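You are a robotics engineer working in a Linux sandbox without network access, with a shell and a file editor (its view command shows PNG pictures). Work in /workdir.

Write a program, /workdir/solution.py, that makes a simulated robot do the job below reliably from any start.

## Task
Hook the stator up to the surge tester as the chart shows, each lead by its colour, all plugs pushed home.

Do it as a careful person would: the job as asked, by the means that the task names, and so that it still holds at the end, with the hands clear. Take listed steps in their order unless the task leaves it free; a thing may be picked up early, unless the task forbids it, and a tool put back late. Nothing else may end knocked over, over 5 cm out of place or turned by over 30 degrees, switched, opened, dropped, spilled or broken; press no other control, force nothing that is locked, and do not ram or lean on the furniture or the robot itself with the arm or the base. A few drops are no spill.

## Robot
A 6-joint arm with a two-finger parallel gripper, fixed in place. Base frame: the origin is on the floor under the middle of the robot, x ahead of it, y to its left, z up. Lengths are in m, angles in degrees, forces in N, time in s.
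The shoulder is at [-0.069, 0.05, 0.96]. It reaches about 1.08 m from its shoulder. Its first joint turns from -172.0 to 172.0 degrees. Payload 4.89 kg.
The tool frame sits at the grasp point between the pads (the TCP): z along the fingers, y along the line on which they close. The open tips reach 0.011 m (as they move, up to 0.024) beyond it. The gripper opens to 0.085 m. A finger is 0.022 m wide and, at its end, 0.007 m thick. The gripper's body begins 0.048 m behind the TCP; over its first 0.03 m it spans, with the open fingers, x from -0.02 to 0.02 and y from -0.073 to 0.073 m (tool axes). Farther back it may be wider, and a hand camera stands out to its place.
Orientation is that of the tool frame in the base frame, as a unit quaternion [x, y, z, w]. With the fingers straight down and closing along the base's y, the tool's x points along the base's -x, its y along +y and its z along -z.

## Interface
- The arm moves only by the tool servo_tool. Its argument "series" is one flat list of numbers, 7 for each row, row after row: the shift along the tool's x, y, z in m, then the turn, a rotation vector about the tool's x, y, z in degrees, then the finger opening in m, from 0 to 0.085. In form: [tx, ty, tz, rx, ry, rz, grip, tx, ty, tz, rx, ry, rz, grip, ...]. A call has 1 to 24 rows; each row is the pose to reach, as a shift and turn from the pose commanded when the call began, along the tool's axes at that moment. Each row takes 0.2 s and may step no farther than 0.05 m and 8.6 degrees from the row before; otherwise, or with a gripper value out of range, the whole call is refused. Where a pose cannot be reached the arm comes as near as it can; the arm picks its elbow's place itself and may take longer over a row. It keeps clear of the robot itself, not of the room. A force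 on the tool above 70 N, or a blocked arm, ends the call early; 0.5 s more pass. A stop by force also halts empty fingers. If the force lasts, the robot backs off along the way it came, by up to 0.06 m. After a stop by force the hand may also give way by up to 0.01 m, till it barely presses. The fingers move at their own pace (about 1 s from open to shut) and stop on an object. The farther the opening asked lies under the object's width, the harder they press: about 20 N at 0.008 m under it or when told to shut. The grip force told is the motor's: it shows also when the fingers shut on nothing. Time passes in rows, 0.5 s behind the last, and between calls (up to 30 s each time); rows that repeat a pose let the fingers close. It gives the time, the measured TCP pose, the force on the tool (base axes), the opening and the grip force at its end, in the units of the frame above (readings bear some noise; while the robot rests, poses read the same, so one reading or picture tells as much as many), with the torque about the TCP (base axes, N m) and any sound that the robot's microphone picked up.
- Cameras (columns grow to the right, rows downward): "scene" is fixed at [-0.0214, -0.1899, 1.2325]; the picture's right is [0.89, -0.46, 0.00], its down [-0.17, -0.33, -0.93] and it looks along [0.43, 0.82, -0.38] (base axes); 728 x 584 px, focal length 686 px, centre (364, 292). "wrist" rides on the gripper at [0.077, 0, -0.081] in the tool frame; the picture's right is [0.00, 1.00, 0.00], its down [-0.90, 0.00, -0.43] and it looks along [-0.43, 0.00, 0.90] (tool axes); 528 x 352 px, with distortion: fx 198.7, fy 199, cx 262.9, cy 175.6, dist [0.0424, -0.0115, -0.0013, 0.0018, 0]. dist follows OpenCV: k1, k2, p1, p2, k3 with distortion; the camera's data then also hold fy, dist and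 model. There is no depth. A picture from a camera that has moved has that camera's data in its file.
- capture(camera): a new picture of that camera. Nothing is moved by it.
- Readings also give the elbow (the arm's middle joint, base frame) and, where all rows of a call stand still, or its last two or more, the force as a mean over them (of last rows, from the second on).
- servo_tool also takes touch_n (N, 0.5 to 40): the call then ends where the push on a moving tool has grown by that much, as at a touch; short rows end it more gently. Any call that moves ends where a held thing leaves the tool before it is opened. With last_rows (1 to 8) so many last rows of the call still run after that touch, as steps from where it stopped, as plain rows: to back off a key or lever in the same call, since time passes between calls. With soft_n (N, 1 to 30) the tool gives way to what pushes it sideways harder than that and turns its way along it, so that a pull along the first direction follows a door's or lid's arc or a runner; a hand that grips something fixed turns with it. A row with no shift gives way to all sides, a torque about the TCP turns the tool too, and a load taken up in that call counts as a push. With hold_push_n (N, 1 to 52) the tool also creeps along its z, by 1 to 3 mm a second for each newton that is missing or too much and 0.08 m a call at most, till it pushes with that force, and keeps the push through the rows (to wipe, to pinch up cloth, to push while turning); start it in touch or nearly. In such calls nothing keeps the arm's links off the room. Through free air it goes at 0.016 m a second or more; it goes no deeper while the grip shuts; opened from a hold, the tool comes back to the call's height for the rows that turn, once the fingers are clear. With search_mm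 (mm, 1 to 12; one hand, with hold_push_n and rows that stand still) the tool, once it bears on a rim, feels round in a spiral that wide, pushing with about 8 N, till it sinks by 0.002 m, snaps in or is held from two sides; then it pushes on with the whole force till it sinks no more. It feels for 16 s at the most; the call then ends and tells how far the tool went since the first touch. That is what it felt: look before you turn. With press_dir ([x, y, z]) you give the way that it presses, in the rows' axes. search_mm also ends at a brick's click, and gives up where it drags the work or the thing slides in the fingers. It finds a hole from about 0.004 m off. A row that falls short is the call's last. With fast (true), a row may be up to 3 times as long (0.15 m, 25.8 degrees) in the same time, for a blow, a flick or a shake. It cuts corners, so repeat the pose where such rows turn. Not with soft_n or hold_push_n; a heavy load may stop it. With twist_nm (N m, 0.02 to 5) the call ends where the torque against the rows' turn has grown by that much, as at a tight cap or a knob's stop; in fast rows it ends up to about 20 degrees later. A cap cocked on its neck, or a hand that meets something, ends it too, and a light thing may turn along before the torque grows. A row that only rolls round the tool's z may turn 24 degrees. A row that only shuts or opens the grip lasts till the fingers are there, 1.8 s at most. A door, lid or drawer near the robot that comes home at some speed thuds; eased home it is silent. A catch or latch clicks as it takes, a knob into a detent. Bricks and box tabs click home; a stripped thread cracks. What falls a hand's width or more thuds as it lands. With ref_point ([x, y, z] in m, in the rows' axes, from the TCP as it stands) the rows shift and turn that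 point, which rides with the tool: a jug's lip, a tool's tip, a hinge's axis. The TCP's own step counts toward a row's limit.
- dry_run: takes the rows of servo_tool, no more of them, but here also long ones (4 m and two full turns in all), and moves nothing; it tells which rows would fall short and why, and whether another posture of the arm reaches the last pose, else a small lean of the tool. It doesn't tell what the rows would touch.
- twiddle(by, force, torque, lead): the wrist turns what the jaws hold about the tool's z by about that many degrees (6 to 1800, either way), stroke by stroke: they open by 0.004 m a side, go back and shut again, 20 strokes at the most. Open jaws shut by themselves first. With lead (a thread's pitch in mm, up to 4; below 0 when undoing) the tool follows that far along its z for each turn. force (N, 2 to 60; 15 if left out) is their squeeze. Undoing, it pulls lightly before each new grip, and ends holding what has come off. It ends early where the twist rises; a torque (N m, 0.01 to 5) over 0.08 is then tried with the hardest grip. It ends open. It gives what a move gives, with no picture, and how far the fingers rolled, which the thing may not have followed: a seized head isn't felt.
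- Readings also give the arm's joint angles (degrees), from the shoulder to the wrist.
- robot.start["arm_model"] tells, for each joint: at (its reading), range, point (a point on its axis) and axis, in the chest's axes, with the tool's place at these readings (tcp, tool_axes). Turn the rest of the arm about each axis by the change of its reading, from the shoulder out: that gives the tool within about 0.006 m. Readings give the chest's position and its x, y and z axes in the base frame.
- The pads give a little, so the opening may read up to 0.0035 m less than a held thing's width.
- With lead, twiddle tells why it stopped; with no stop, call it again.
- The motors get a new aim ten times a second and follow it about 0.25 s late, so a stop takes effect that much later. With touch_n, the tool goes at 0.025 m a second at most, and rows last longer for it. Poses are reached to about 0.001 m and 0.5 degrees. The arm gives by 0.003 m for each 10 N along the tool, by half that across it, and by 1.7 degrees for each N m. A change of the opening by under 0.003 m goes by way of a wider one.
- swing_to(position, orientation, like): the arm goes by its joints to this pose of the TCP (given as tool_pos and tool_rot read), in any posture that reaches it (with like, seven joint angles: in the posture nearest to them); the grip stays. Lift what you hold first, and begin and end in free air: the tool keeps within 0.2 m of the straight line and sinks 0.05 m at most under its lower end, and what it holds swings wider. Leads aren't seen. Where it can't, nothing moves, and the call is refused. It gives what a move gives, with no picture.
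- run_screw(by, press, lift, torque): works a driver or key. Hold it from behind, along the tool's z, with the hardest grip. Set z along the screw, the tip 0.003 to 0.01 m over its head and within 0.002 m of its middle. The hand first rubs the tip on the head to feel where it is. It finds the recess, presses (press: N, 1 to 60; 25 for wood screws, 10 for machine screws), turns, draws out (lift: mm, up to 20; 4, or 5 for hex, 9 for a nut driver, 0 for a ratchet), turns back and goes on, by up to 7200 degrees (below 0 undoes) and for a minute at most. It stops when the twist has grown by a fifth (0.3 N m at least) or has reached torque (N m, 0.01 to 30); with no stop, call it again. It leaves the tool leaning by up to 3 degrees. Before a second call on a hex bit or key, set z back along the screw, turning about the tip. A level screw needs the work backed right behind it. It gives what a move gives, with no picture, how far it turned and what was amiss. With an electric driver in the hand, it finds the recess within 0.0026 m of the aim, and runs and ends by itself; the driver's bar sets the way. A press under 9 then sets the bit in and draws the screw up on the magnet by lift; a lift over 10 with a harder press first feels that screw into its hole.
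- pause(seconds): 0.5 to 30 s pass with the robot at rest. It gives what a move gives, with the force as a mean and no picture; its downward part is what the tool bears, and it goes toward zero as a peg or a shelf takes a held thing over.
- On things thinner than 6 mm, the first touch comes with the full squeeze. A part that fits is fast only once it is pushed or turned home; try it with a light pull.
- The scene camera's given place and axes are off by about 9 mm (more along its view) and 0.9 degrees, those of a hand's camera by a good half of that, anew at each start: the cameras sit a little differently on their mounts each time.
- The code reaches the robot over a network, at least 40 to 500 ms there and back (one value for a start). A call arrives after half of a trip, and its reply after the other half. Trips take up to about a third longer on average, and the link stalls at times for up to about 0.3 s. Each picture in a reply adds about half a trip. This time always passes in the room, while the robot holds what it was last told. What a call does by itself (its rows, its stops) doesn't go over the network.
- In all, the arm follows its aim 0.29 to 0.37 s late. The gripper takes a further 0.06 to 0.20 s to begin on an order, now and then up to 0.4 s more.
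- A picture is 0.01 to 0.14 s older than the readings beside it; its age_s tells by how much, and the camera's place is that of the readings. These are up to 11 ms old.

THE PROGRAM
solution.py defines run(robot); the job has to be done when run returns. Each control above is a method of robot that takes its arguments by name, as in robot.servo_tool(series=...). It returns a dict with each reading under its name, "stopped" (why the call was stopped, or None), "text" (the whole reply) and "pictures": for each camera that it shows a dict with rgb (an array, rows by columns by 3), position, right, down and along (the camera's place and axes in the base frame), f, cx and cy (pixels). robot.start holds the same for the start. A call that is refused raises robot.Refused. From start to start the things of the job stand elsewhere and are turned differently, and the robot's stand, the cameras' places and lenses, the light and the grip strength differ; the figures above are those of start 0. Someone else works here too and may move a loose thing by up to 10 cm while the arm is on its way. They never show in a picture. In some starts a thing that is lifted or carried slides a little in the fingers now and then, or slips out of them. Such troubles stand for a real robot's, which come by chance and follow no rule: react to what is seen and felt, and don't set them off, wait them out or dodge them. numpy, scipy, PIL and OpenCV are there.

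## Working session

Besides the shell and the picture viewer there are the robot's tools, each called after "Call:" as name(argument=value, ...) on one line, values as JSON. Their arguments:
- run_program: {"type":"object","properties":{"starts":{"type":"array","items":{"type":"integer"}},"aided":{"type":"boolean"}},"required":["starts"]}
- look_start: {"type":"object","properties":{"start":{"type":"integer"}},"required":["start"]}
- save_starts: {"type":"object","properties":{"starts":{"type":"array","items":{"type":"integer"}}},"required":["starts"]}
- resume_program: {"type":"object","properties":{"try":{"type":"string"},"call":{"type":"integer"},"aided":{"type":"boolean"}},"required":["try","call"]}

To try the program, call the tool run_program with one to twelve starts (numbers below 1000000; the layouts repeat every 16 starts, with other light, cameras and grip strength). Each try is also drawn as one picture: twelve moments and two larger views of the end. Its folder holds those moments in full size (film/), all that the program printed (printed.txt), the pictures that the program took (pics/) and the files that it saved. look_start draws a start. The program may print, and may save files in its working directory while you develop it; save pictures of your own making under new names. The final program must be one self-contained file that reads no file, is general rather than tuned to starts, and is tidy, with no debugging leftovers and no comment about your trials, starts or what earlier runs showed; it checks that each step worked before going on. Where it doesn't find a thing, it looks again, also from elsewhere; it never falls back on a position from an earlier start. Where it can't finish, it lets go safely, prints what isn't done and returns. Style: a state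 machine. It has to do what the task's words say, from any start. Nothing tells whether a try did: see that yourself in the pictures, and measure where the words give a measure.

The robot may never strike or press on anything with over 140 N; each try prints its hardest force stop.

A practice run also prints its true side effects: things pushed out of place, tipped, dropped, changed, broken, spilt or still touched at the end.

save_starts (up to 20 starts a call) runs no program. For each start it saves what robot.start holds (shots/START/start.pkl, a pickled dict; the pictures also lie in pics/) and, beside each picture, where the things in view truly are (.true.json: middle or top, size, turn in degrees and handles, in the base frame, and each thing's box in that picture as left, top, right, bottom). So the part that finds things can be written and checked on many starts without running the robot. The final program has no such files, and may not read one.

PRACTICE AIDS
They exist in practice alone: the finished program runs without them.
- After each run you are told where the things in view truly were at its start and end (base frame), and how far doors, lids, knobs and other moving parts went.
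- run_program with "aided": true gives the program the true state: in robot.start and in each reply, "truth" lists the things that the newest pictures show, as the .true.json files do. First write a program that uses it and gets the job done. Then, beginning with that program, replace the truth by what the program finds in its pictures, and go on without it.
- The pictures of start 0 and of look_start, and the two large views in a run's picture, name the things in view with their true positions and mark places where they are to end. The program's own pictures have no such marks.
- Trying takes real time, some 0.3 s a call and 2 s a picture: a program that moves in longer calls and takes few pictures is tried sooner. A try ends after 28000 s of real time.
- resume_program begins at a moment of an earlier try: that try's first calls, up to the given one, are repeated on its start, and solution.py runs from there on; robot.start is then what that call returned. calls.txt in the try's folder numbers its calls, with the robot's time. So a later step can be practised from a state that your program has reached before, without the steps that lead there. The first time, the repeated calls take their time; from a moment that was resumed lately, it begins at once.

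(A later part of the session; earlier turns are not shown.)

```bash
cd /workdir; ls; ls dev src; wc -l src/*; cat src/p1_base.py
```

```text
dev
pics
runs
shots
solution.py
src
start0
tmp
dev:
ba0.py
ba1.py
base.py
build.sh
cam.py
data.py
e1.py
e2.py
e3.py
e4.py
e5.py
e6.py
hooks.py
log.py
mont.py
peel.py
st.py
sub.py
t_area.py
t_det.py
t_det2.py
t_dims.py
t_dims2.py
tr.sh

src:
p1_base.py
p2_panel.py
p3_leads.py
p4_arm.py
p5_plan.py
p6_job.py
  211 src/p1_base.py
  221 src/p2_panel.py
  323 src/p3_leads.py
  159 src/p4_arm.py
  236 src/p5_plan.py
  564 src/p6_job.py
 1714 total
"""Hook the stator up to the surge tester: five leads, ten plugs."""
from collections import Counter
from itertools import product

import cv2
import numpy as np
from scipy import ndimage
from scipy.optimize import least_squares, linear_sum_assignment
from scipy.spatial.transform import Rotation

# Lengths are in metres, angles in radians, forces in newtons.
BENCH_Z = 0.74
SOCKET_HEIGHT, SOCKET_PITCH, RING_RADIUS, HOLE_RADIUS = 0.04, 0.04, 0.008, 0.0022
PANEL_WIDTH = 0.22
BODY_HALF, BODY_RADIUS, PIN_LENGTH, BOOT_LENGTH = 0.0134, 0.0065, 0.013, 0.0102
CABLE_RADIUS, LEAD_LENGTH = 0.0024, 0.47
COLOURS = ("red", "yellow", "green", "blue", "black")
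HUES = {"red": (-3, 20), "yellow": (42, 22), "green": (115, 40), "blue": (215, 30)}
CAMERA_MOUNT, CAMERA_SIGHT = np.array([0.0768, 0.0, -0.0814]), np.array([-0.3, 0.0, 0.954])
UP = np.array([0.0, 0.0, 1.0])
rad = np.radians


def heading(yaw):
    return np.array([np.cos(yaw), np.sin(yaw), 0.0])


def left_of(yaw):
    return np.array([-np.sin(yaw), np.cos(yaw), 0.0])


def wrap(angle):
    return (angle + np.pi) % (2 * np.pi) - np.pi


def at_height(point, z):
    return np.array([point[0], point[1], z])


def turn(rotvec):
    return Rotation.from_rotvec(rotvec).as_matrix()


def turn_between(start, end):
    """The rotation vector, in the axes of `start`, that takes it to `end`."""
    return Rotation.from_matrix(start.T @ end).as_rotvec()


def hand_axes(yaw, tilt, roll=0.0):
    """Fingers down, tips ahead by `tilt` along `yaw`, camera behind; `roll` leans the hand to the right."""
    ahead = heading(yaw)
    z = np.sin(tilt) * ahead - np.cos(tilt) * UP
    x = -np.cos(tilt) * ahead - np.sin(tilt) * UP
    return turn(ahead * roll) @ np.column_stack([x, np.cross(z, x), z])


def disc(radius):
    return cv2.getStructuringElement(cv2.MORPH_ELLIPSE, (2 * radius + 1, 2 * radius + 1))


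# ---------------------------------------------------------------- the hand's shape

def tip_reach(opening):
    """How far the finger tips lie beyond the TCP."""
    return np.sqrt(0.0575 ** 2 - (opening / 2 - 0.0057) ** 2) - 0.033


def hand_parts(opening):
    """Convex parts of the fingers and the palm: (outline in the tool's y and z, half width in x)."""
    pad, tip = opening / 2, tip_reach(opening)
    swing = rad(32.7) - np.arcsin((pad - 0.0057) / 0.0575)
    knuckle_y, knuckle_z = 0.0306 + 0.0318 * np.cos(swing), -0.0835 + 0.0318 * np.sin(swing)
    side = [
        ([(pad, tip), (pad + 0.008, tip), (pad + 0.008, tip - 0.038), (pad, tip - 0.038)], 0.011),
        ([(pad + 0.006, tip - 0.005), (pad + 0.013, tip - 0.008), (pad + 0.015, tip - 0.04),
          (pad + 0.003, tip - 0.04)], 0.009),
        ([(pad + 0.002, tip - 0.039), (pad + 0.014, tip - 0.038), (pad + 0.032, tip - 0.048),
          (pad + 0.028, tip - 0.058), (pad + 0.002, tip - 0.05)], 0.0145),
        ([(pad + 0.031, tip - 0.047), (knuckle_y + 0.007, knuckle_z), (knuckle_y, knuckle_z - 0.007),
          (pad + 0.019, tip - 0.052)], 0.0145),
        ([(pad + 0.001, tip - 0.043), (pad + 0.013, tip - 0.039), (0.021, -0.08), (0.007, -0.074)], 0.0195),
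        ([(knuckle_y, knuckle_z + 0.005), (knuckle_y, knuckle_z - 0.007), (0.03, -0.091), (0.03, -0.075)], 0.014),
    ]
    parts = [(np.array(outline) * (sign, 1), half) for outline, half in side for sign in (1, -1)]
    palm = np.array([(-0.02, -0.047), (0.02, -0.047), (0.038, -0.064), (0.038, -0.1), (-0.038, -0.1), (-0.038, -0.064)])
    return parts + [(palm, 0.017)]


def prism_points(outline, half, spacing=0.008):
    """Points along the edges of an outline drawn out to either side in x."""
    rim = np.vstack([np.linspace(a, b, int(np.linalg.norm(b - a) / spacing) + 1, endpoint=False)
                     for a, b in zip(outline, np.roll(outline, -1, 0))])
    return np.vstack([np.column_stack([np.full(len(rim), x), rim]) for x in (-half, 0.0, half)])


def hand_points(opening):
    """Points on the whole hand with its camera and its side box, in the tool frame."""
    points = [prism_points(*part) for part in hand_parts(opening)]
    around = np.linspace(0, 2 * np.pi, 16, endpoint=False)
    for z in np.arange(-0.092, -0.24, -0.02):
        points.append(np.column_stack([0.04 * np.cos(around), 0.04 * np.sin(around), np.full(16, z)]))
    cube = np.array([(x, y, z) for x in (-1, 0, 1) for y in (-1, 0, 1) for z in (-1, 0, 1)])
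    points.append(cube * (0.012, 0.02, 0.021) + (-0.046, 0, -0.099))
    points.append(cube * (0.02, 0.018, 0.02) + (0.084, 0, -0.095))
    return np.vstack(points)


# ---------------------------------------------------------------- pictures

class View:
    """A picture and its camera. `mount` corrects the camera's told place: a shift and a turn in its own axes."""

    def __init__(self, picture, mount=None, tool=None, opening=None):
        self.rgb = np.asarray(picture["rgb"], np.float32)
        u, _, vt = np.linalg.svd(np.column_stack([picture["right"], picture["down"], picture["along"]]))
        self.told_axes, self.told_place = u @ vt, np.array(picture["position"], float)
        self.focal = np.array([picture["f"], picture.get("fy", picture["f"])], float)
        self.centre = np.array([picture["cx"], picture["cy"]], float)
        self.dist = np.array(picture.get("dist", np.zeros(5)), float)
        self.size = np.array(self.rgb.shape[1::-1])
        self.tool, self.opening = tool, opening
        self.set_mount(np.zeros(6) if mount is None else mount)

    def set_mount(self, mount):
        self.place = self.told_place + self.told_axes @ mount[:3]
        self.axes = self.told_axes @ turn(mount[3:])

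    def project(self, points):
        """Pixels of points; what lies behind or far beside the camera lands outside the picture."""
        local = (points - self.place) @ self.axes
        depth = np.maximum(local[..., 2], 1e-4)
        x, y = local[..., 0] / depth, local[..., 1] / depth
        k1, k2, p1, p2 = self.dist[:4]
        r2 = np.minimum(x * x + y * y, 3.2)
        scale = 1 + k1 * r2 + k2 * r2 * r2
        x, y = np.clip(x, -6, 6), np.clip(y, -6, 6)
        bent = np.stack([x * scale + 2 * p1 * x * y + p2 * (r2 + 2 * x * x),
                         y * scale + 2 * p2 * x * y + p1 * (r2 + 2 * y * y)], -1)
        return bent * self.focal + self.centre

    def rays(self, pixels):
        plain = (np.asarray(pixels, float).reshape(-1, 1, 2) - self.centre) / self.focal
        plain = cv2.undistortPoints(plain, np.eye(3), self.dist).reshape(-1, 2)
        return np.column_stack([plain, np.ones(len(plain))]) @ self.axes.T

    def on_level(self, pixels, z):
        """Where the rays through these pixels meet the height z."""
        rays = self.rays(pixels)
        return self.place + rays * ((z - self.place[2]) / np.minimum(rays[:, 2:], -1e-3))

    def sample(self, image, points, outside=0.0):
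        """An image of this view's size, read at a grid of points in space."""
        pixels = self.project(points).astype(np.float32)
        return cv2.remap(image, pixels[..., 0], pixels[..., 1], cv2.INTER_LINEAR,
                         borderMode=cv2.BORDER_CONSTANT, borderValue=outside)

    def hand_mask(self, margin=3):
        """The pixels that the hand may cover."""
        mask = np.zeros(self.rgb.shape[:2], np.uint8)
        if self.tool is not None:
            axes, tcp = self.tool
            for part in hand_parts(self.opening):
                pixels = self.project(prism_points(*part) @ axes.T + tcp)
                cv2.fillConvexPoly(mask, cv2.convexHull(np.round(pixels * 16).astype(np.int32)), 1, shift=4)
        return cv2.dilate(mask, disc(margin)) > 0


def tint(rgb, ground):
    """Hue (degrees) and strength of a colour's departure from the ground's colour, whatever the brightness."""
    ratio = (rgb + 6) / (ground + 6)
    red, green, blue = np.moveaxis(ratio / ratio.sum(-1, keepdims=True), -1, 0)
    x, y = red - (green + blue) / 2, (green - blue) * 0.866
    return np.degrees(np.arctan2(y, x)), np.hypot(x, y)


def hue_masks(rgb, ground, least):
    """Per lead colour, the pixels that have its hue at least so strongly."""
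    hue, strength = tint(rgb, ground)
    return {colour: (strength > least) & (np.abs((hue - middle + 180) % 360 - 180) < spread)
            for colour, (middle, spread) in HUES.items()}


def find_work_area(views):
    """Middle of the coloured leads on the bench and the yaw that faces across them, or None."""
    strands = []
    for view in views:
        ground = cv2.medianBlur(view.rgb.astype(np.uint8), 31).astype(np.float32)
        bluish = ground[..., 2] > 0.97 * ground[..., 1]
        for colour, mask in hue_masks(view.rgb, ground, 0.07).items():
            mask = (mask & bluish & (view.rgb.max(2) > 35)).astype(np.uint8)
            count, labels = cv2.connectedComponents(cv2.dilate(mask, disc(4)))
            for label in range(1, count):
                rows, columns = np.nonzero((labels == label) & (mask > 0))
                if len(rows) < 40:
                    continue
                points = view.on_level(np.column_stack([columns, rows]), BENCH_Z)[:, :2]
                along = np.linalg.svd(points - points.mean(0), full_matrices=False)[2][0]
                offsets = (points - points.mean(0)) @ along
                middle, length = points.mean(0) + along * (offsets.max() + offsets.min()) / 2, np.ptp(offsets)
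                if 0.15 < length < 1.4 * LEAD_LENGTH and 0.25 < np.linalg.norm(middle) < 1.05:
                    strands.append((colour, middle, np.arctan2(along[1], along[0]), length))
    groups = [[s for s in strands if np.linalg.norm(s[1] - middle) < 0.25 and abs(np.sin(s[2] - angle)) < 0.45]
              for _, middle, angle, _ in strands]
    groups = [group for group in groups if len({s[0] for s in group}) >= 3]
    if not groups:
        return None
    group = max(groups, key=lambda g: sum(s[3] ** 2 for s in g))
    weights = np.array([s[3] ** 3 for s in group])
    middle = at_height(np.average([s[1] for s in group], 0, weights), BENCH_Z)
    yaw = np.angle(np.sum(weights * np.exp(2j * np.array([s[2] for s in group])))) / 2 + np.pi / 2
    return middle, wrap(yaw if heading(yaw) @ middle > 0 else yaw + np.pi)
```

```bash
cd /workdir; cat src/p6_job.py | head -520
```

```text
# ---------------------------------------------------------------- the job

CHART = {"red": ("A", "U"), "yellow": ("B", "V"), "blue": ("C", "W"),
         "black": ("SENSE", "TH"), "green": ("EARTH", "FRAME")}
LABELS = (("A", "B", "C", "SENSE", "EARTH"), ("W", "FRAME", "U", "TH", "V"))
WIDE_OPEN = 0.085
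CARRY_Z, SIGHT_Z, CLEAR_Z = BENCH_Z + 0.062, BENCH_Z + 0.125, BENCH_Z + 0.26
PUSH_FORCE, PUSH_STIFFNESS = 16.0, 3000.0
SIDESTEPS = ((0.0, 0.0), (-0.05, 0.1), (0.05, -0.1), (-0.1, -0.05), (0.03, 0.15))
MOST_STEPS, MOST_ROUNDS, MOST_PEELS = 900, 5, 8


class Socket:
    """A socket, and the colour of the plug that belongs in it."""

    def __init__(self, panel, index, label, colour):
        self.panel, self.index, self.label, self.colour = panel, index, label, colour

    @property
    def place(self):
        return self.panel.socket(self.index)

    @property
    def yaw(self):
        return self.panel.yaw

    def plug(self, out=0.0):
        """The plug as it sits here, `out` short of home."""
        return Plug(self.colour, self.place - (BODY_HALF + out) * heading(self.yaw), self.yaw)


class Job:
    """A state machine: each state is a method that returns the next state, or None at the end."""

    def __init__(self, robot):
        self.robot, self.arm = robot, Arm(robot)
        self.panels = [Panel("tester", (1.0, 0.6, 0.17), 25.0, 0.17, 0.125),
                       Panel("stator", (0.35, 1.0, 0.2), 45.0, 0.19, 0.075, (0.012, 0.19, 0.09, 0.185))]
        self.sockets = [Socket(panel, labels.index(ends[side]), ends[side], colour)
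                        for colour, ends in CHART.items()
                        for side, (panel, labels) in enumerate(zip(self.panels, LABELS))]
        self.seated, self.put_off, self.snagged = [], [], set()
        self.plan = Planner(self.arm, self.panels, self.seated)
        self.area = self.first_view = self.overview = self.close_up = None
        self.loose = {}
        self.plug = self.socket = self.pinch = self.hold = None
        self.roll, self.rounds, self.astray = 0.0, 0, False
        self.tried_spots, self.goes = [], Counter()

    def run(self):
        state = self.find_bench
        for _ in range(MOST_STEPS):
            state = state()
            if state is None:
                return
        self.finish()

    # ------------------------------------------------------------ steps that states share

    def may_retry(self, what, limit):
        """Count one more go at something for the chosen socket; tells whether it is within the limit."""
        self.goes[self.socket, what] += 1
        return self.goes[self.socket, what] <= limit

    def sidestep(self, what, yaw):
        """A shift of the viewpoint that differs each time that something is looked for."""
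        ahead, aside = SIDESTEPS[self.goes[what] % len(SIDESTEPS)]
        self.goes[what] += 1
        return ahead * heading(yaw) + aside * left_of(yaw)

    def travel(self, goal, opening):
        """Take the empty hand to a goal over everything on the bench, feeling its way on the last stretch down."""
        arm = self.arm
        if all(panel.pose is not None for panel in self.panels):
            rise, over, _ = self.plan.way_over(arm.pose, goal, max(opening, arm.opening))
        else:
            rise, over = arm.pose.raised_to(CLEAR_Z), goal.raised_to(CLEAR_Z)
        if rise.place[2] > arm.pose.place[2] + 0.005:
            arm.follow([rise])
        arm.grip = opening
        if not arm.follow([over]) and (arm.reply["stopped"] or not arm.swing(over)):
            return False
        return over.place[2] < goal.place[2] + 0.001 or arm.follow([goal], touch_n=8)

    def look_at(self, target, poses, opening=WIDE_OPEN):
        """A view from the first of these poses that has room and is in reach.

        If none will do, they are swung about the target toward the robot and drawn back from it.
        """
        axis = left_of(np.arctan2(target[1], target[0]))
        changes = sorted(((swing, back) for swing in range(0, 41, 8) for back in np.arange(0, 0.17, 0.02)),
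                         key=lambda change: change[0] / 8 + change[1] / 0.03)
        for (swing, back), pose in product(changes, poses):
            rotation, sight = turn(-rad(swing) * axis), pose.carry(CAMERA_MOUNT) - target
            offset = pose.place - target + back * sight / np.linalg.norm(sight)
            pose = Pose.from_axes(target + rotation @ offset, rotation @ pose.axes)
            if self.plan.room(pose, opening) > 0.02 and self.arm.reaches(pose):
                self.travel(pose, opening)
                break
        return self.arm.look()

    def look_from(self, camera, yaw, tilt, roll=0.0):
        """A view of the bench from this camera place, or from as near it as room and reach allow."""
        pose = Pose.with_camera_at(camera, yaw, tilt, roll)
        sight = pose.axes @ CAMERA_SIGHT
        return self.look_at(camera + sight * (BENCH_Z + SOCKET_HEIGHT - camera[2]) / sight[2], [pose])

    def leads_in(self, view, hand_margin=2):
        return LeadView(view, self.panels, hand_margin)

    def open_sockets(self, colour):
        return [socket for socket in self.sockets if socket.colour == colour and socket not in self.seated]

    def anchor(self, colour):
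        """Where the lead's other plug is seated, if it is."""
        return next((socket.place for socket in self.seated if socket.colour == colour), None)

    def loose_plugs(self, chart, colour):
        """The plugs of a colour on a map, leaving out the seated ones."""
        def is_seated(plug):
            return any(np.linalg.norm(np.cross(ray / np.linalg.norm(ray), socket.plug().place - plug.place)) < 0.018
                       for socket in self.seated if socket.colour == colour
                       for ray in (seen.view.place - plug.place for seen in chart.views))

        return [plug for plug in chart.plugs(colour) if not is_seated(plug)]

    def find_again(self, chart):
        """Update the chosen plug from a new map; returns how far it was from where it was thought to be, or None."""
        old = self.plug
        found = [plug for plug in self.loose_plugs(chart, old.colour) if np.linalg.norm(plug.place - old.place) < 0.15]
        if not found:
            return None
        self.close_up = chart
        self.replace_plug(min(found[:2], key=lambda plug: np.linalg.norm(plug.place - old.place)))
        return np.linalg.norm(self.plug.along(0.03) - old.along(0.03)) + np.linalg.norm(self.plug.place - old.place)

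    def replace_plug(self, plug):
        known = self.loose[plug.colour]
        known[known.index(self.plug)] = plug
        self.plug = plug

    def map_around_plug(self):
        """Map the chosen plug with a good stretch of its cable; tells whether it is still there."""
        middle, yaw = at_height(self.plug.along(-0.05), BENCH_Z), self.plan.yaw
        view = self.look_from(middle - 0.04 * heading(yaw) + 0.24 * UP, yaw, rad(-10))
        return self.find_again(BenchMap([self.leads_in(view)], middle, 0.3)) is not None

    def touch_down(self, pinch):
        """Bring the finger tips down on the bench and just off it again; returns how far above it they met something."""
        arm = self.arm
        arm.grip = pinch.opening
        if arm.settle(pinch.pose.shifted(0.022 * UP), touch_n=4) and arm.nudge(-0.017 * UP, 0.005, touch_n=3):
            arm.nudge(-0.009 * UP, 0.0012, touch_n=2)
        height = arm.pose.place[2] - pinch.pose.place[2]
        arm.nudge((max(arm.force[2], 0.0) / 3300 + 0.0007) * UP)
        return height

    def pinch_cable(self, pinch):
        """Come down around a cable and shut the fingers; tells whether they have it."""
        if not self.travel(pinch.pose.shifted(0.05 * UP), pinch.opening) or self.touch_down(pinch) > 0.0045:
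            return False
        self.arm.set_grip(0.0)
        return 0.002 < self.arm.opening < 0.0095

    def haul(self, goal, most):
        """Pull a pinched cable to a place, swinging round where it is taut; tells whether the hand got there."""
        arm = self.arm
        for _ in range(45):
            way, pull = at_height(goal - arm.pose.place, 0.0), at_height(arm.force, 0.0)
            distance, tension = np.linalg.norm(way), np.linalg.norm(pull)
            if distance < 0.012 or arm.opening < 0.002:
                break
            step = way / distance * min(distance, 0.04 if tension < 5 else 0.01)
            if tension >= 5:
                outward = -pull / tension
                step -= outward * max(step @ outward - (most - tension) / PUSH_STIFFNESS, 0.0)
                if np.linalg.norm(step) < 0.0015:
                    return False
            arm.nudge(step, 0.005, touch_n=max(min(most - tension + 4, 14), 4))
        return distance < 0.012

    def still_held(self):
        return 0.0105 < self.arm.opening < 0.0145

    def lower_to(self, z):
        self.arm.nudge(min(z - self.arm.pose.place[2], 0.0) * UP, 0.003, touch_n=2.5)

    def let_go(self, opening=RELEASE):
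        self.arm.set_grip(opening)
        self.hold = None

    def withdraw(self):
        self.arm.follow([self.arm.pose.raised_to(BENCH_Z + 0.1)], 0.02)

    def before_socket(self, z, tilt=None):
        """The hand's pose that has the held plug well before its socket at this height."""
        return self.hold.pose_for(at_height(self.socket.plug(STAND_OFF).place, z), self.socket.yaw, tilt=tilt)

    def short_of_home(self):
        return (self.socket.plug().place - self.hold.plug(self.arm.pose).place) @ heading(self.socket.yaw)

    # ------------------------------------------------------------ finding things

    def find_bench(self):
        """Find the leads in the first pictures, or else by looking round from where the hand is."""
        arm = self.arm
        views = [] if self.area else [View(picture) for picture in self.robot.start["pictures"].values()]
        self.area = find_work_area(views) if views else None
        for _ in range(6):
            if self.area:
                return self.find_panels
            pose = Pose(arm.pose.raised_to(CLEAR_Z).place, arm.pose.yaw + rad(60), rad(15))
            if arm.reaches(pose) and self.travel(pose, WIDE_OPEN):
                views.append(arm.look())
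            self.area = find_work_area(views + [View(self.robot.capture(camera="scene")["pictures"]["scene"])])
        return self.find_panels if self.area else self.finish

    def find_panels(self):
        """Find both faces from above the leads."""
        middle, yaw = self.area
        if self.goes["panels"] >= 2 * len(SIDESTEPS):
            return self.finish
        camera = middle - 0.11 * heading(yaw) + 0.3 * UP + self.sidestep("panels", yaw)
        self.travel(Pose.with_camera_at(camera, yaw, rad(22)), WIDE_OPEN)
        self.first_view = self.arm.look()
        if all([panel.search(self.first_view, middle + 0.15 * heading(yaw), yaw) for panel in self.panels]):
            self.astray, self.goes["panels"] = False, 0
            return self.scan if all(panel.labels for panel in self.panels) else self.measure_panels
        return self.find_panels if self.goes["panels"] % len(SIDESTEPS) else self.find_bench

    def measure_panels(self):
        """See each face from three sides, to fix the faces and the hand camera's mount together."""
        seen = [panel.sight(self.first_view, 0.008) for panel in self.panels]
        mount, miss = self.arm.mount, np.inf
        for panel in self.panels:
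            for swing, tilt, roll, distance in ((-30, 15, -10, 0.24), (0, 30, 0, 0.22), (30, 15, 10, 0.24)):
                yaw, tilt, roll = panel.yaw + rad(swing), rad(tilt), rad(roll)
                sight = hand_axes(yaw, tilt, roll) @ CAMERA_SIGHT
                view = self.look_from(panel.pose[:3] - distance * sight, yaw, tilt, roll)
                for other, sightings in zip(self.panels, seen):
                    sightings += other.sight(view, 0.012)
                self.arm.mount, miss = calibrate(self.panels, seen, self.arm.mount)
        if miss > 0.4 or any(len(own) < 10 or len({sighting[1] for sighting in own}) < 5 for own in seen):
            self.arm.mount = mount
            return self.find_panels if self.may_retry("measure", 4) else self.finish
        for panel, sightings in zip(self.panels, seen):
            panel.learn_labels(sightings)
        return self.scan

    def scan(self):
        """Map the bench before the boxes and find the loose plugs."""
        front, yaw = self.plan.front, self.plan.yaw
        middle = front - 0.17 * heading(yaw) + 0.31 * UP + 0.6 * self.sidestep("plugs", yaw)
        cameras = sorted((middle + side * left_of(yaw) for side in (-0.24, 0.24)),
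                         key=lambda camera: np.linalg.norm(camera - self.arm.pose.place))
        views = [self.look_from(camera, yaw, rad(-8)) for camera in (cameras[0], middle, cameras[1])]
        self.overview = BenchMap([self.leads_in(view) for view in views], front - 0.1 * heading(yaw), 0.52)
        self.loose = {colour: self.loose_plugs(self.overview, colour)[:len(self.open_sockets(colour))]
                      for colour in COLOURS}
        if self.plan.bench is None:
            points = [plug.cable for plugs in self.loose.values() for plug in plugs] + [
                panel.point([-0.11, 0.11]) for panel in self.panels]
            self.plan.bench = cv2.convexHull((np.vstack(points)[:, :2] * 1000).astype(np.float32))
        return self.free_lead if self.pinned() and self.goes["peel"] < MOST_PEELS else self.choose

    def pinned(self):
        """The (plug, panel) whose cable runs under that box, the deepest first."""
        found = [(plug, panel) for colour, plugs in self.loose.items() for plug in plugs for panel in self.panels
                 if len(plug.cable) < 85 and panel.distance(plug.cable[-1]) < 0.011
                 and (panel.is_raised() or colour in self.snagged)
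                 and (self.anchor(colour) is None or np.linalg.norm(plug.cable[-1] - self.anchor(colour)) > 0.08)]
        return sorted(found, key=lambda entry: 0.0001 * len(entry[0].cable) - entry[1].local(entry[0].cable[-1])[0])

    def socket_for(self, plug):
        """The left plug of a lead goes to the left socket, the right one to the right."""
        across = left_of(self.plan.yaw)
        sockets = sorted(self.open_sockets(plug.colour), key=lambda socket: socket.place @ across)
        pair = sorted(self.loose[plug.colour], key=lambda other: other.place @ across)
        if len(pair) == len(sockets):
            return sockets[pair.index(plug)]
        return min(sockets, key=lambda socket: np.linalg.norm(socket.place - plug.place))

    def choose(self):
        """Take next the plug that lies nearest the boxes."""
        def order(plug):
            before = (self.plan.front - plug.place) @ heading(self.plan.yaw)
            return (min(self.plan.box_distance(plug.place), 0.1) + 0.2 * self.plan.box_distance(plug.along(-0.1))
                    + 0.5 * before)

        plugs = [plug for plugs in self.loose.values() for plug in plugs if self.socket_for(plug) not in self.put_off]
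        if not plugs:
            return self.check
        self.snagged.clear()
        self.plug = min(plugs, key=order)
        self.socket = self.socket_for(self.plug)
        return self.inspect

    def postpone(self):
        """Leave the chosen socket for the next round."""
        self.put_off.append(self.socket)
        return self.choose

    def inspect(self):
        """Look at the chosen plug from close above and a little aside, and decide how to get it."""
        plug = self.plug
        if not self.may_retry("inspect", 16):
            return self.postpone
        cameras = sorted((at_height(plug.along(-0.05), BENCH_Z + 0.17) + side * left_of(plug.yaw) for side in (-0.06, 0.06)),
                         key=lambda camera: camera @ heading(self.plan.yaw))
        view = self.look_at(plug.place, [Pose.with_camera_at(camera, plug.yaw, rad(-4)) for camera in cameras], 0.03)
        moved = self.find_again(BenchMap([self.leads_in(view)], plug.along(-0.02), 0.2))
        if moved is None:
            if not self.may_retry("find", 4):
                return self.postpone
            return self.inspect if self.goes[self.socket, "find"] % 2 and self.map_around_plug() else self.scan
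        if moved > 0.06:
            return self.inspect
        plug, chart = self.plug, self.close_up
        self.pinch = self.plan.grasp(plug, chart)
        if self.pinch is None:
            return self.draw_out
        over_it = chart.read(chart.others(plug.colour), laid(patch(range(-10, 12), (0,)), plug.place, plug.yaw))
        return self.tow if over_it.max() > 0.7 and self.may_retry("uncover", 2) else self.grasp

    # ------------------------------------------------------------ getting hold of a plug

    def free_lead(self):
        """Peel a lead out from under a box that stands on it."""
        arm = self.arm
        self.goes["peel"] += 1
        for plug, panel in self.pinned():
            pinch = self.plan.peel(plug, panel, self.overview, self.tried_spots)
            if pinch:
                break
        else:
            return self.choose
        self.tried_spots.append(pinch.pose.place)
        if self.pinch_cable(pinch):
            start, clear, end = pinch.way
            arm.nudge(at_height(np.zeros(2), start.place[2] - arm.pose.place[2]))
            if self.haul(clear.place, panel.most_pull):
                self.haul(end.place, panel.most_pull)
            arm.follow([clear], 0.02, touch_n=6)
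            self.lower_to(pinch.pose.place[2] + 0.002)
        self.let_go(pinch.opening)
        self.withdraw()
        self.snagged.discard(plug.colour)
        return self.find_panels

    def draw_out(self):
        """Hook shut fingers behind a cable that lies too near the boxes and draw it into the open."""
        arm = self.arm
        if not self.map_around_plug():
            return self.scan
        hook = self.plan.hook(self.plug, self.close_up, self.tried_spots)
        if hook is None or not self.may_retry("draw", 6):
            return self.postpone
        if self.travel(hook.pose.shifted(0.05 * UP), 0.0) and self.touch_down(hook) < 0.003:
            arm.nudge(-hook.stroke * heading(hook.pose.yaw), 0.005, touch_n=6)
            arm.nudge(0.004 * heading(hook.pose.yaw) + 0.003 * UP)
        else:
            self.tried_spots.append(hook.pose.place)
        self.withdraw()
        return self.inspect

    def tow(self):
        """Take a hemmed-in plug by its cable to a free spot."""
        arm = self.arm
        if not self.map_around_plug():
            return self.scan
        plug = self.plug
        pinch = self.plan.cable_pinch(plug, self.close_up, self.tried_spots)
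        spot = self.plan.free_spot(plug, self.close_up, self.anchor(plug.colour))
        if pinch is None or spot is None:
            return self.draw_out
        if not self.may_retry("tow", 4):
            return self.postpone
        self.tried_spots.append(pinch.pose.place)
        if self.pinch_cable(pinch):
            start, swing = arm.pose, wrap(spot.yaw - plug.yaw)
            end = Pose(spot.place + turn(swing * UP) @ (start.place - plug.place), start.yaw + swing, start.tilt)
            if arm.follow([start.shifted(0.015 * UP), end.shifted(0.015 * UP)], 0.01, touch_n=5):
                self.replace_plug(spot)
            self.lower_to(start.place[2])
        self.let_go(pinch.opening)
        self.withdraw()
        return self.inspect

    def grasp(self):
        """Look once more from the grasp's own direction, come down around the plug and shut the fingers."""
        arm = self.arm
        if not self.may_retry("grasp", 6):
            return self.postpone
        if not self.travel(self.pinch.pose.shifted(0.05 * UP), self.pinch.opening):
            return self.find_panels
        plug, agreement = fit_lying_plug(self.close_up.views + [self.leads_in(arm.look())], self.plug)
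        self.pinch = self.plan.grasp(plug, self.close_up, 0.002)
        if agreement < 0.5 or self.pinch is None:
            return self.inspect
        if plug.place[2] < REST_Z + 0.0015:
            plug = Plug(plug.colour, at_height(plug.place, REST_Z), plug.yaw)
        height = self.touch_down(self.pinch)
        if height < 0.007:
            arm.set_grip(0.0)
            if arm.opening > 0.0142:
                self.let_go(self.pinch.opening)
                arm.nudge((0.005 - height) * UP)
                arm.set_grip(0.0)
                height = 0.005
        if height >= 0.007 or not 0.0105 < arm.opening < 0.0142:
            hindered = arm.opening > 0.0105
            self.let_go(self.pinch.opening)
            self.withdraw()
            return self.tow if hindered else self.inspect
        self.hold = Hold(Plug(plug.colour, plug.place, arm.pose.yaw, plug.pitch), arm.pose)
        self.hold.place[1] = 0.0
        return self.carry if height - (plug.place[2] - REST_Z) < 0.0035 else self.put_down

    def give_back(self):
        """Map what lies under the hand, so that the plug can be put down there."""
        self.close_up = BenchMap([self.leads_in(self.arm.look())], self.arm.pose.place, 0.2)
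        return self.put_down

    def put_down(self):
        """Lay the held plug on a free spot, to take it afresh."""
        arm = self.arm
        plug = self.hold.plug(arm.pose)
        spot = self.plan.free_spot(plug, self.close_up, self.anchor(plug.colour)) or plug
        lifted = arm.pose.shifted(max(REST_Z + 0.02 - plug.place[2], 0.0) * UP)
        goal = Pose(lifted.place + at_height(spot.place - plug.place, 0.0), spot.yaw, rad(20))
        arm.follow([lifted] + (self.plan.way_round(lifted, goal, self.hold) or []), 0.02, touch_n=4)
        self.lower_to(arm.pose.place[2] + REST_Z - self.hold.plug(arm.pose).place[2])
        plug = self.hold.plug(arm.pose)
        self.replace_plug(Plug(plug.colour, at_height(plug.place, REST_Z), plug.yaw))
        self.let_go()
        self.withdraw()
        return self.find_panels if self.astray or self.plug.colour in self.snagged else self.inspect

    def lost(self):
        """The plug has left the fingers; they may still have its cable."""
        if self.arm.opening > 0.002 and self.plan.room_above(self.arm.pose.shifted(-0.05 * UP), RELEASE) > 0.005:
            self.lower_to(BENCH_Z + 0.04)
        self.let_go()
        self.withdraw()
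        return self.scan

    # ------------------------------------------------------------ plugging in

    def carry(self):
        """Lift the plug and bring it high before its socket."""
        arm = self.arm
        lifted = arm.pose.shifted(max(CARRY_Z - self.hold.plug(arm.pose).place[2], 0.0) * UP)
        way = self.plan.way_round(lifted, self.before_socket(SIGHT_Z, rad(31)), self.hold)
        arrived = way is not None and arm.follow([lifted] + way, 0.02, touch_n=4)
        if not self.still_held():
            return self.lost
        if not arrived:
            self.snagged.add(self.plug.colour)
        return self.sight_socket if arrived else self.give_back

    def sight_socket(self):
        """See past the fingers that the box is still in its place, and follow it if it is not."""
        panel = self.socket.panel
        if panel.is_in_place(view := self.arm.look()):
            return self.aim
        if self.may_retry("follow", 3) and panel.search(view, self.plan.front, self.plan.yaw):
            return self.carry
        self.astray = True
        return self.give_back

    def aim(self):
        """Measure the plug in the hand with the bench behind it, then set the pin before the hole."""
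        arm, socket = self.arm, self.socket
        arm.follow([self.before_socket(CARRY_Z, rad(3))], 0.02, touch_n=4)
        if not self.still_held():
            return self.lost
        hold, agreement = self.hold.refit(self.leads_in(arm.look(), 0))
        if agreement < 0.5:
            return self.give_back
        thought, seen = self.hold.plug(arm.pose), hold.plug(arm.pose)
        if max(np.linalg.norm(seen.along(end) - thought.along(end)) for end in (-0.013, 0.026)) > 0.0028:
            self.hold = hold
        self.hold.place[1] = hold.place[1]
        self.roll = self.plan.roll_at(socket, self.hold)
        if self.roll is None:
            return self.give_back
        near, before = (self.hold.pose_for(socket.plug(PIN_LENGTH + out).place, socket.yaw, self.roll)
                        for out in (0.008, 0.004))
        way = [self.hold.pose_for(at_height(socket.plug(0.06).place, CARRY_Z), socket.yaw, self.roll),
               near.shifted((CARRY_Z - socket.place[2]) * UP), near]
        return self.push_home if arm.follow(way, 0.02, touch_n=4) and arm.settle(before) else self.back_off

    def back_off(self):
        """Take the plug back from a socket that it has not gone into."""
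        arm, socket = self.arm, self.socket
        out = arm.pose.shifted(-0.022 * heading(socket.yaw))
        arm.follow([out, out.shifted(0.02 * UP - 0.03 * heading(socket.yaw))], 0.01, touch_n=14)
        if not self.still_held():
            return self.lost
        self.goes[socket, "miss"] += 1
        return self.carry if self.goes[socket, "miss"] % 2 else self.give_back

    def press(self):
        """Push the held plug on, with less force than would shift the box; tells whether it snapped home."""
        arm, ahead = self.arm, heading(self.socket.yaw)
        for _ in range(8):
            missing = PUSH_FORCE + arm.force @ ahead
            if missing < 1.5 or (arm.heard("snap") and missing < 6) or self.short_of_home() < -0.008:
                break
            arm.nudge(missing / PUSH_STIFFNESS * ahead, 0.0015, rest=2)
        arm.nudge(min(arm.force @ ahead + 2, 0) / PUSH_STIFFNESS * ahead, 0.003, rest=2)
        return arm.heard("snap") and self.short_of_home() < PIN_LENGTH - 0.004

    def push_home(self):
        """Feel the pin into the hole and push until the plug snaps in."""
        arm, ahead = self.arm, heading(self.socket.yaw)
        arm.sounds.clear()
        arm.nudge((self.short_of_home() - 0.005) * ahead, 0.002, touch_n=3)
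```

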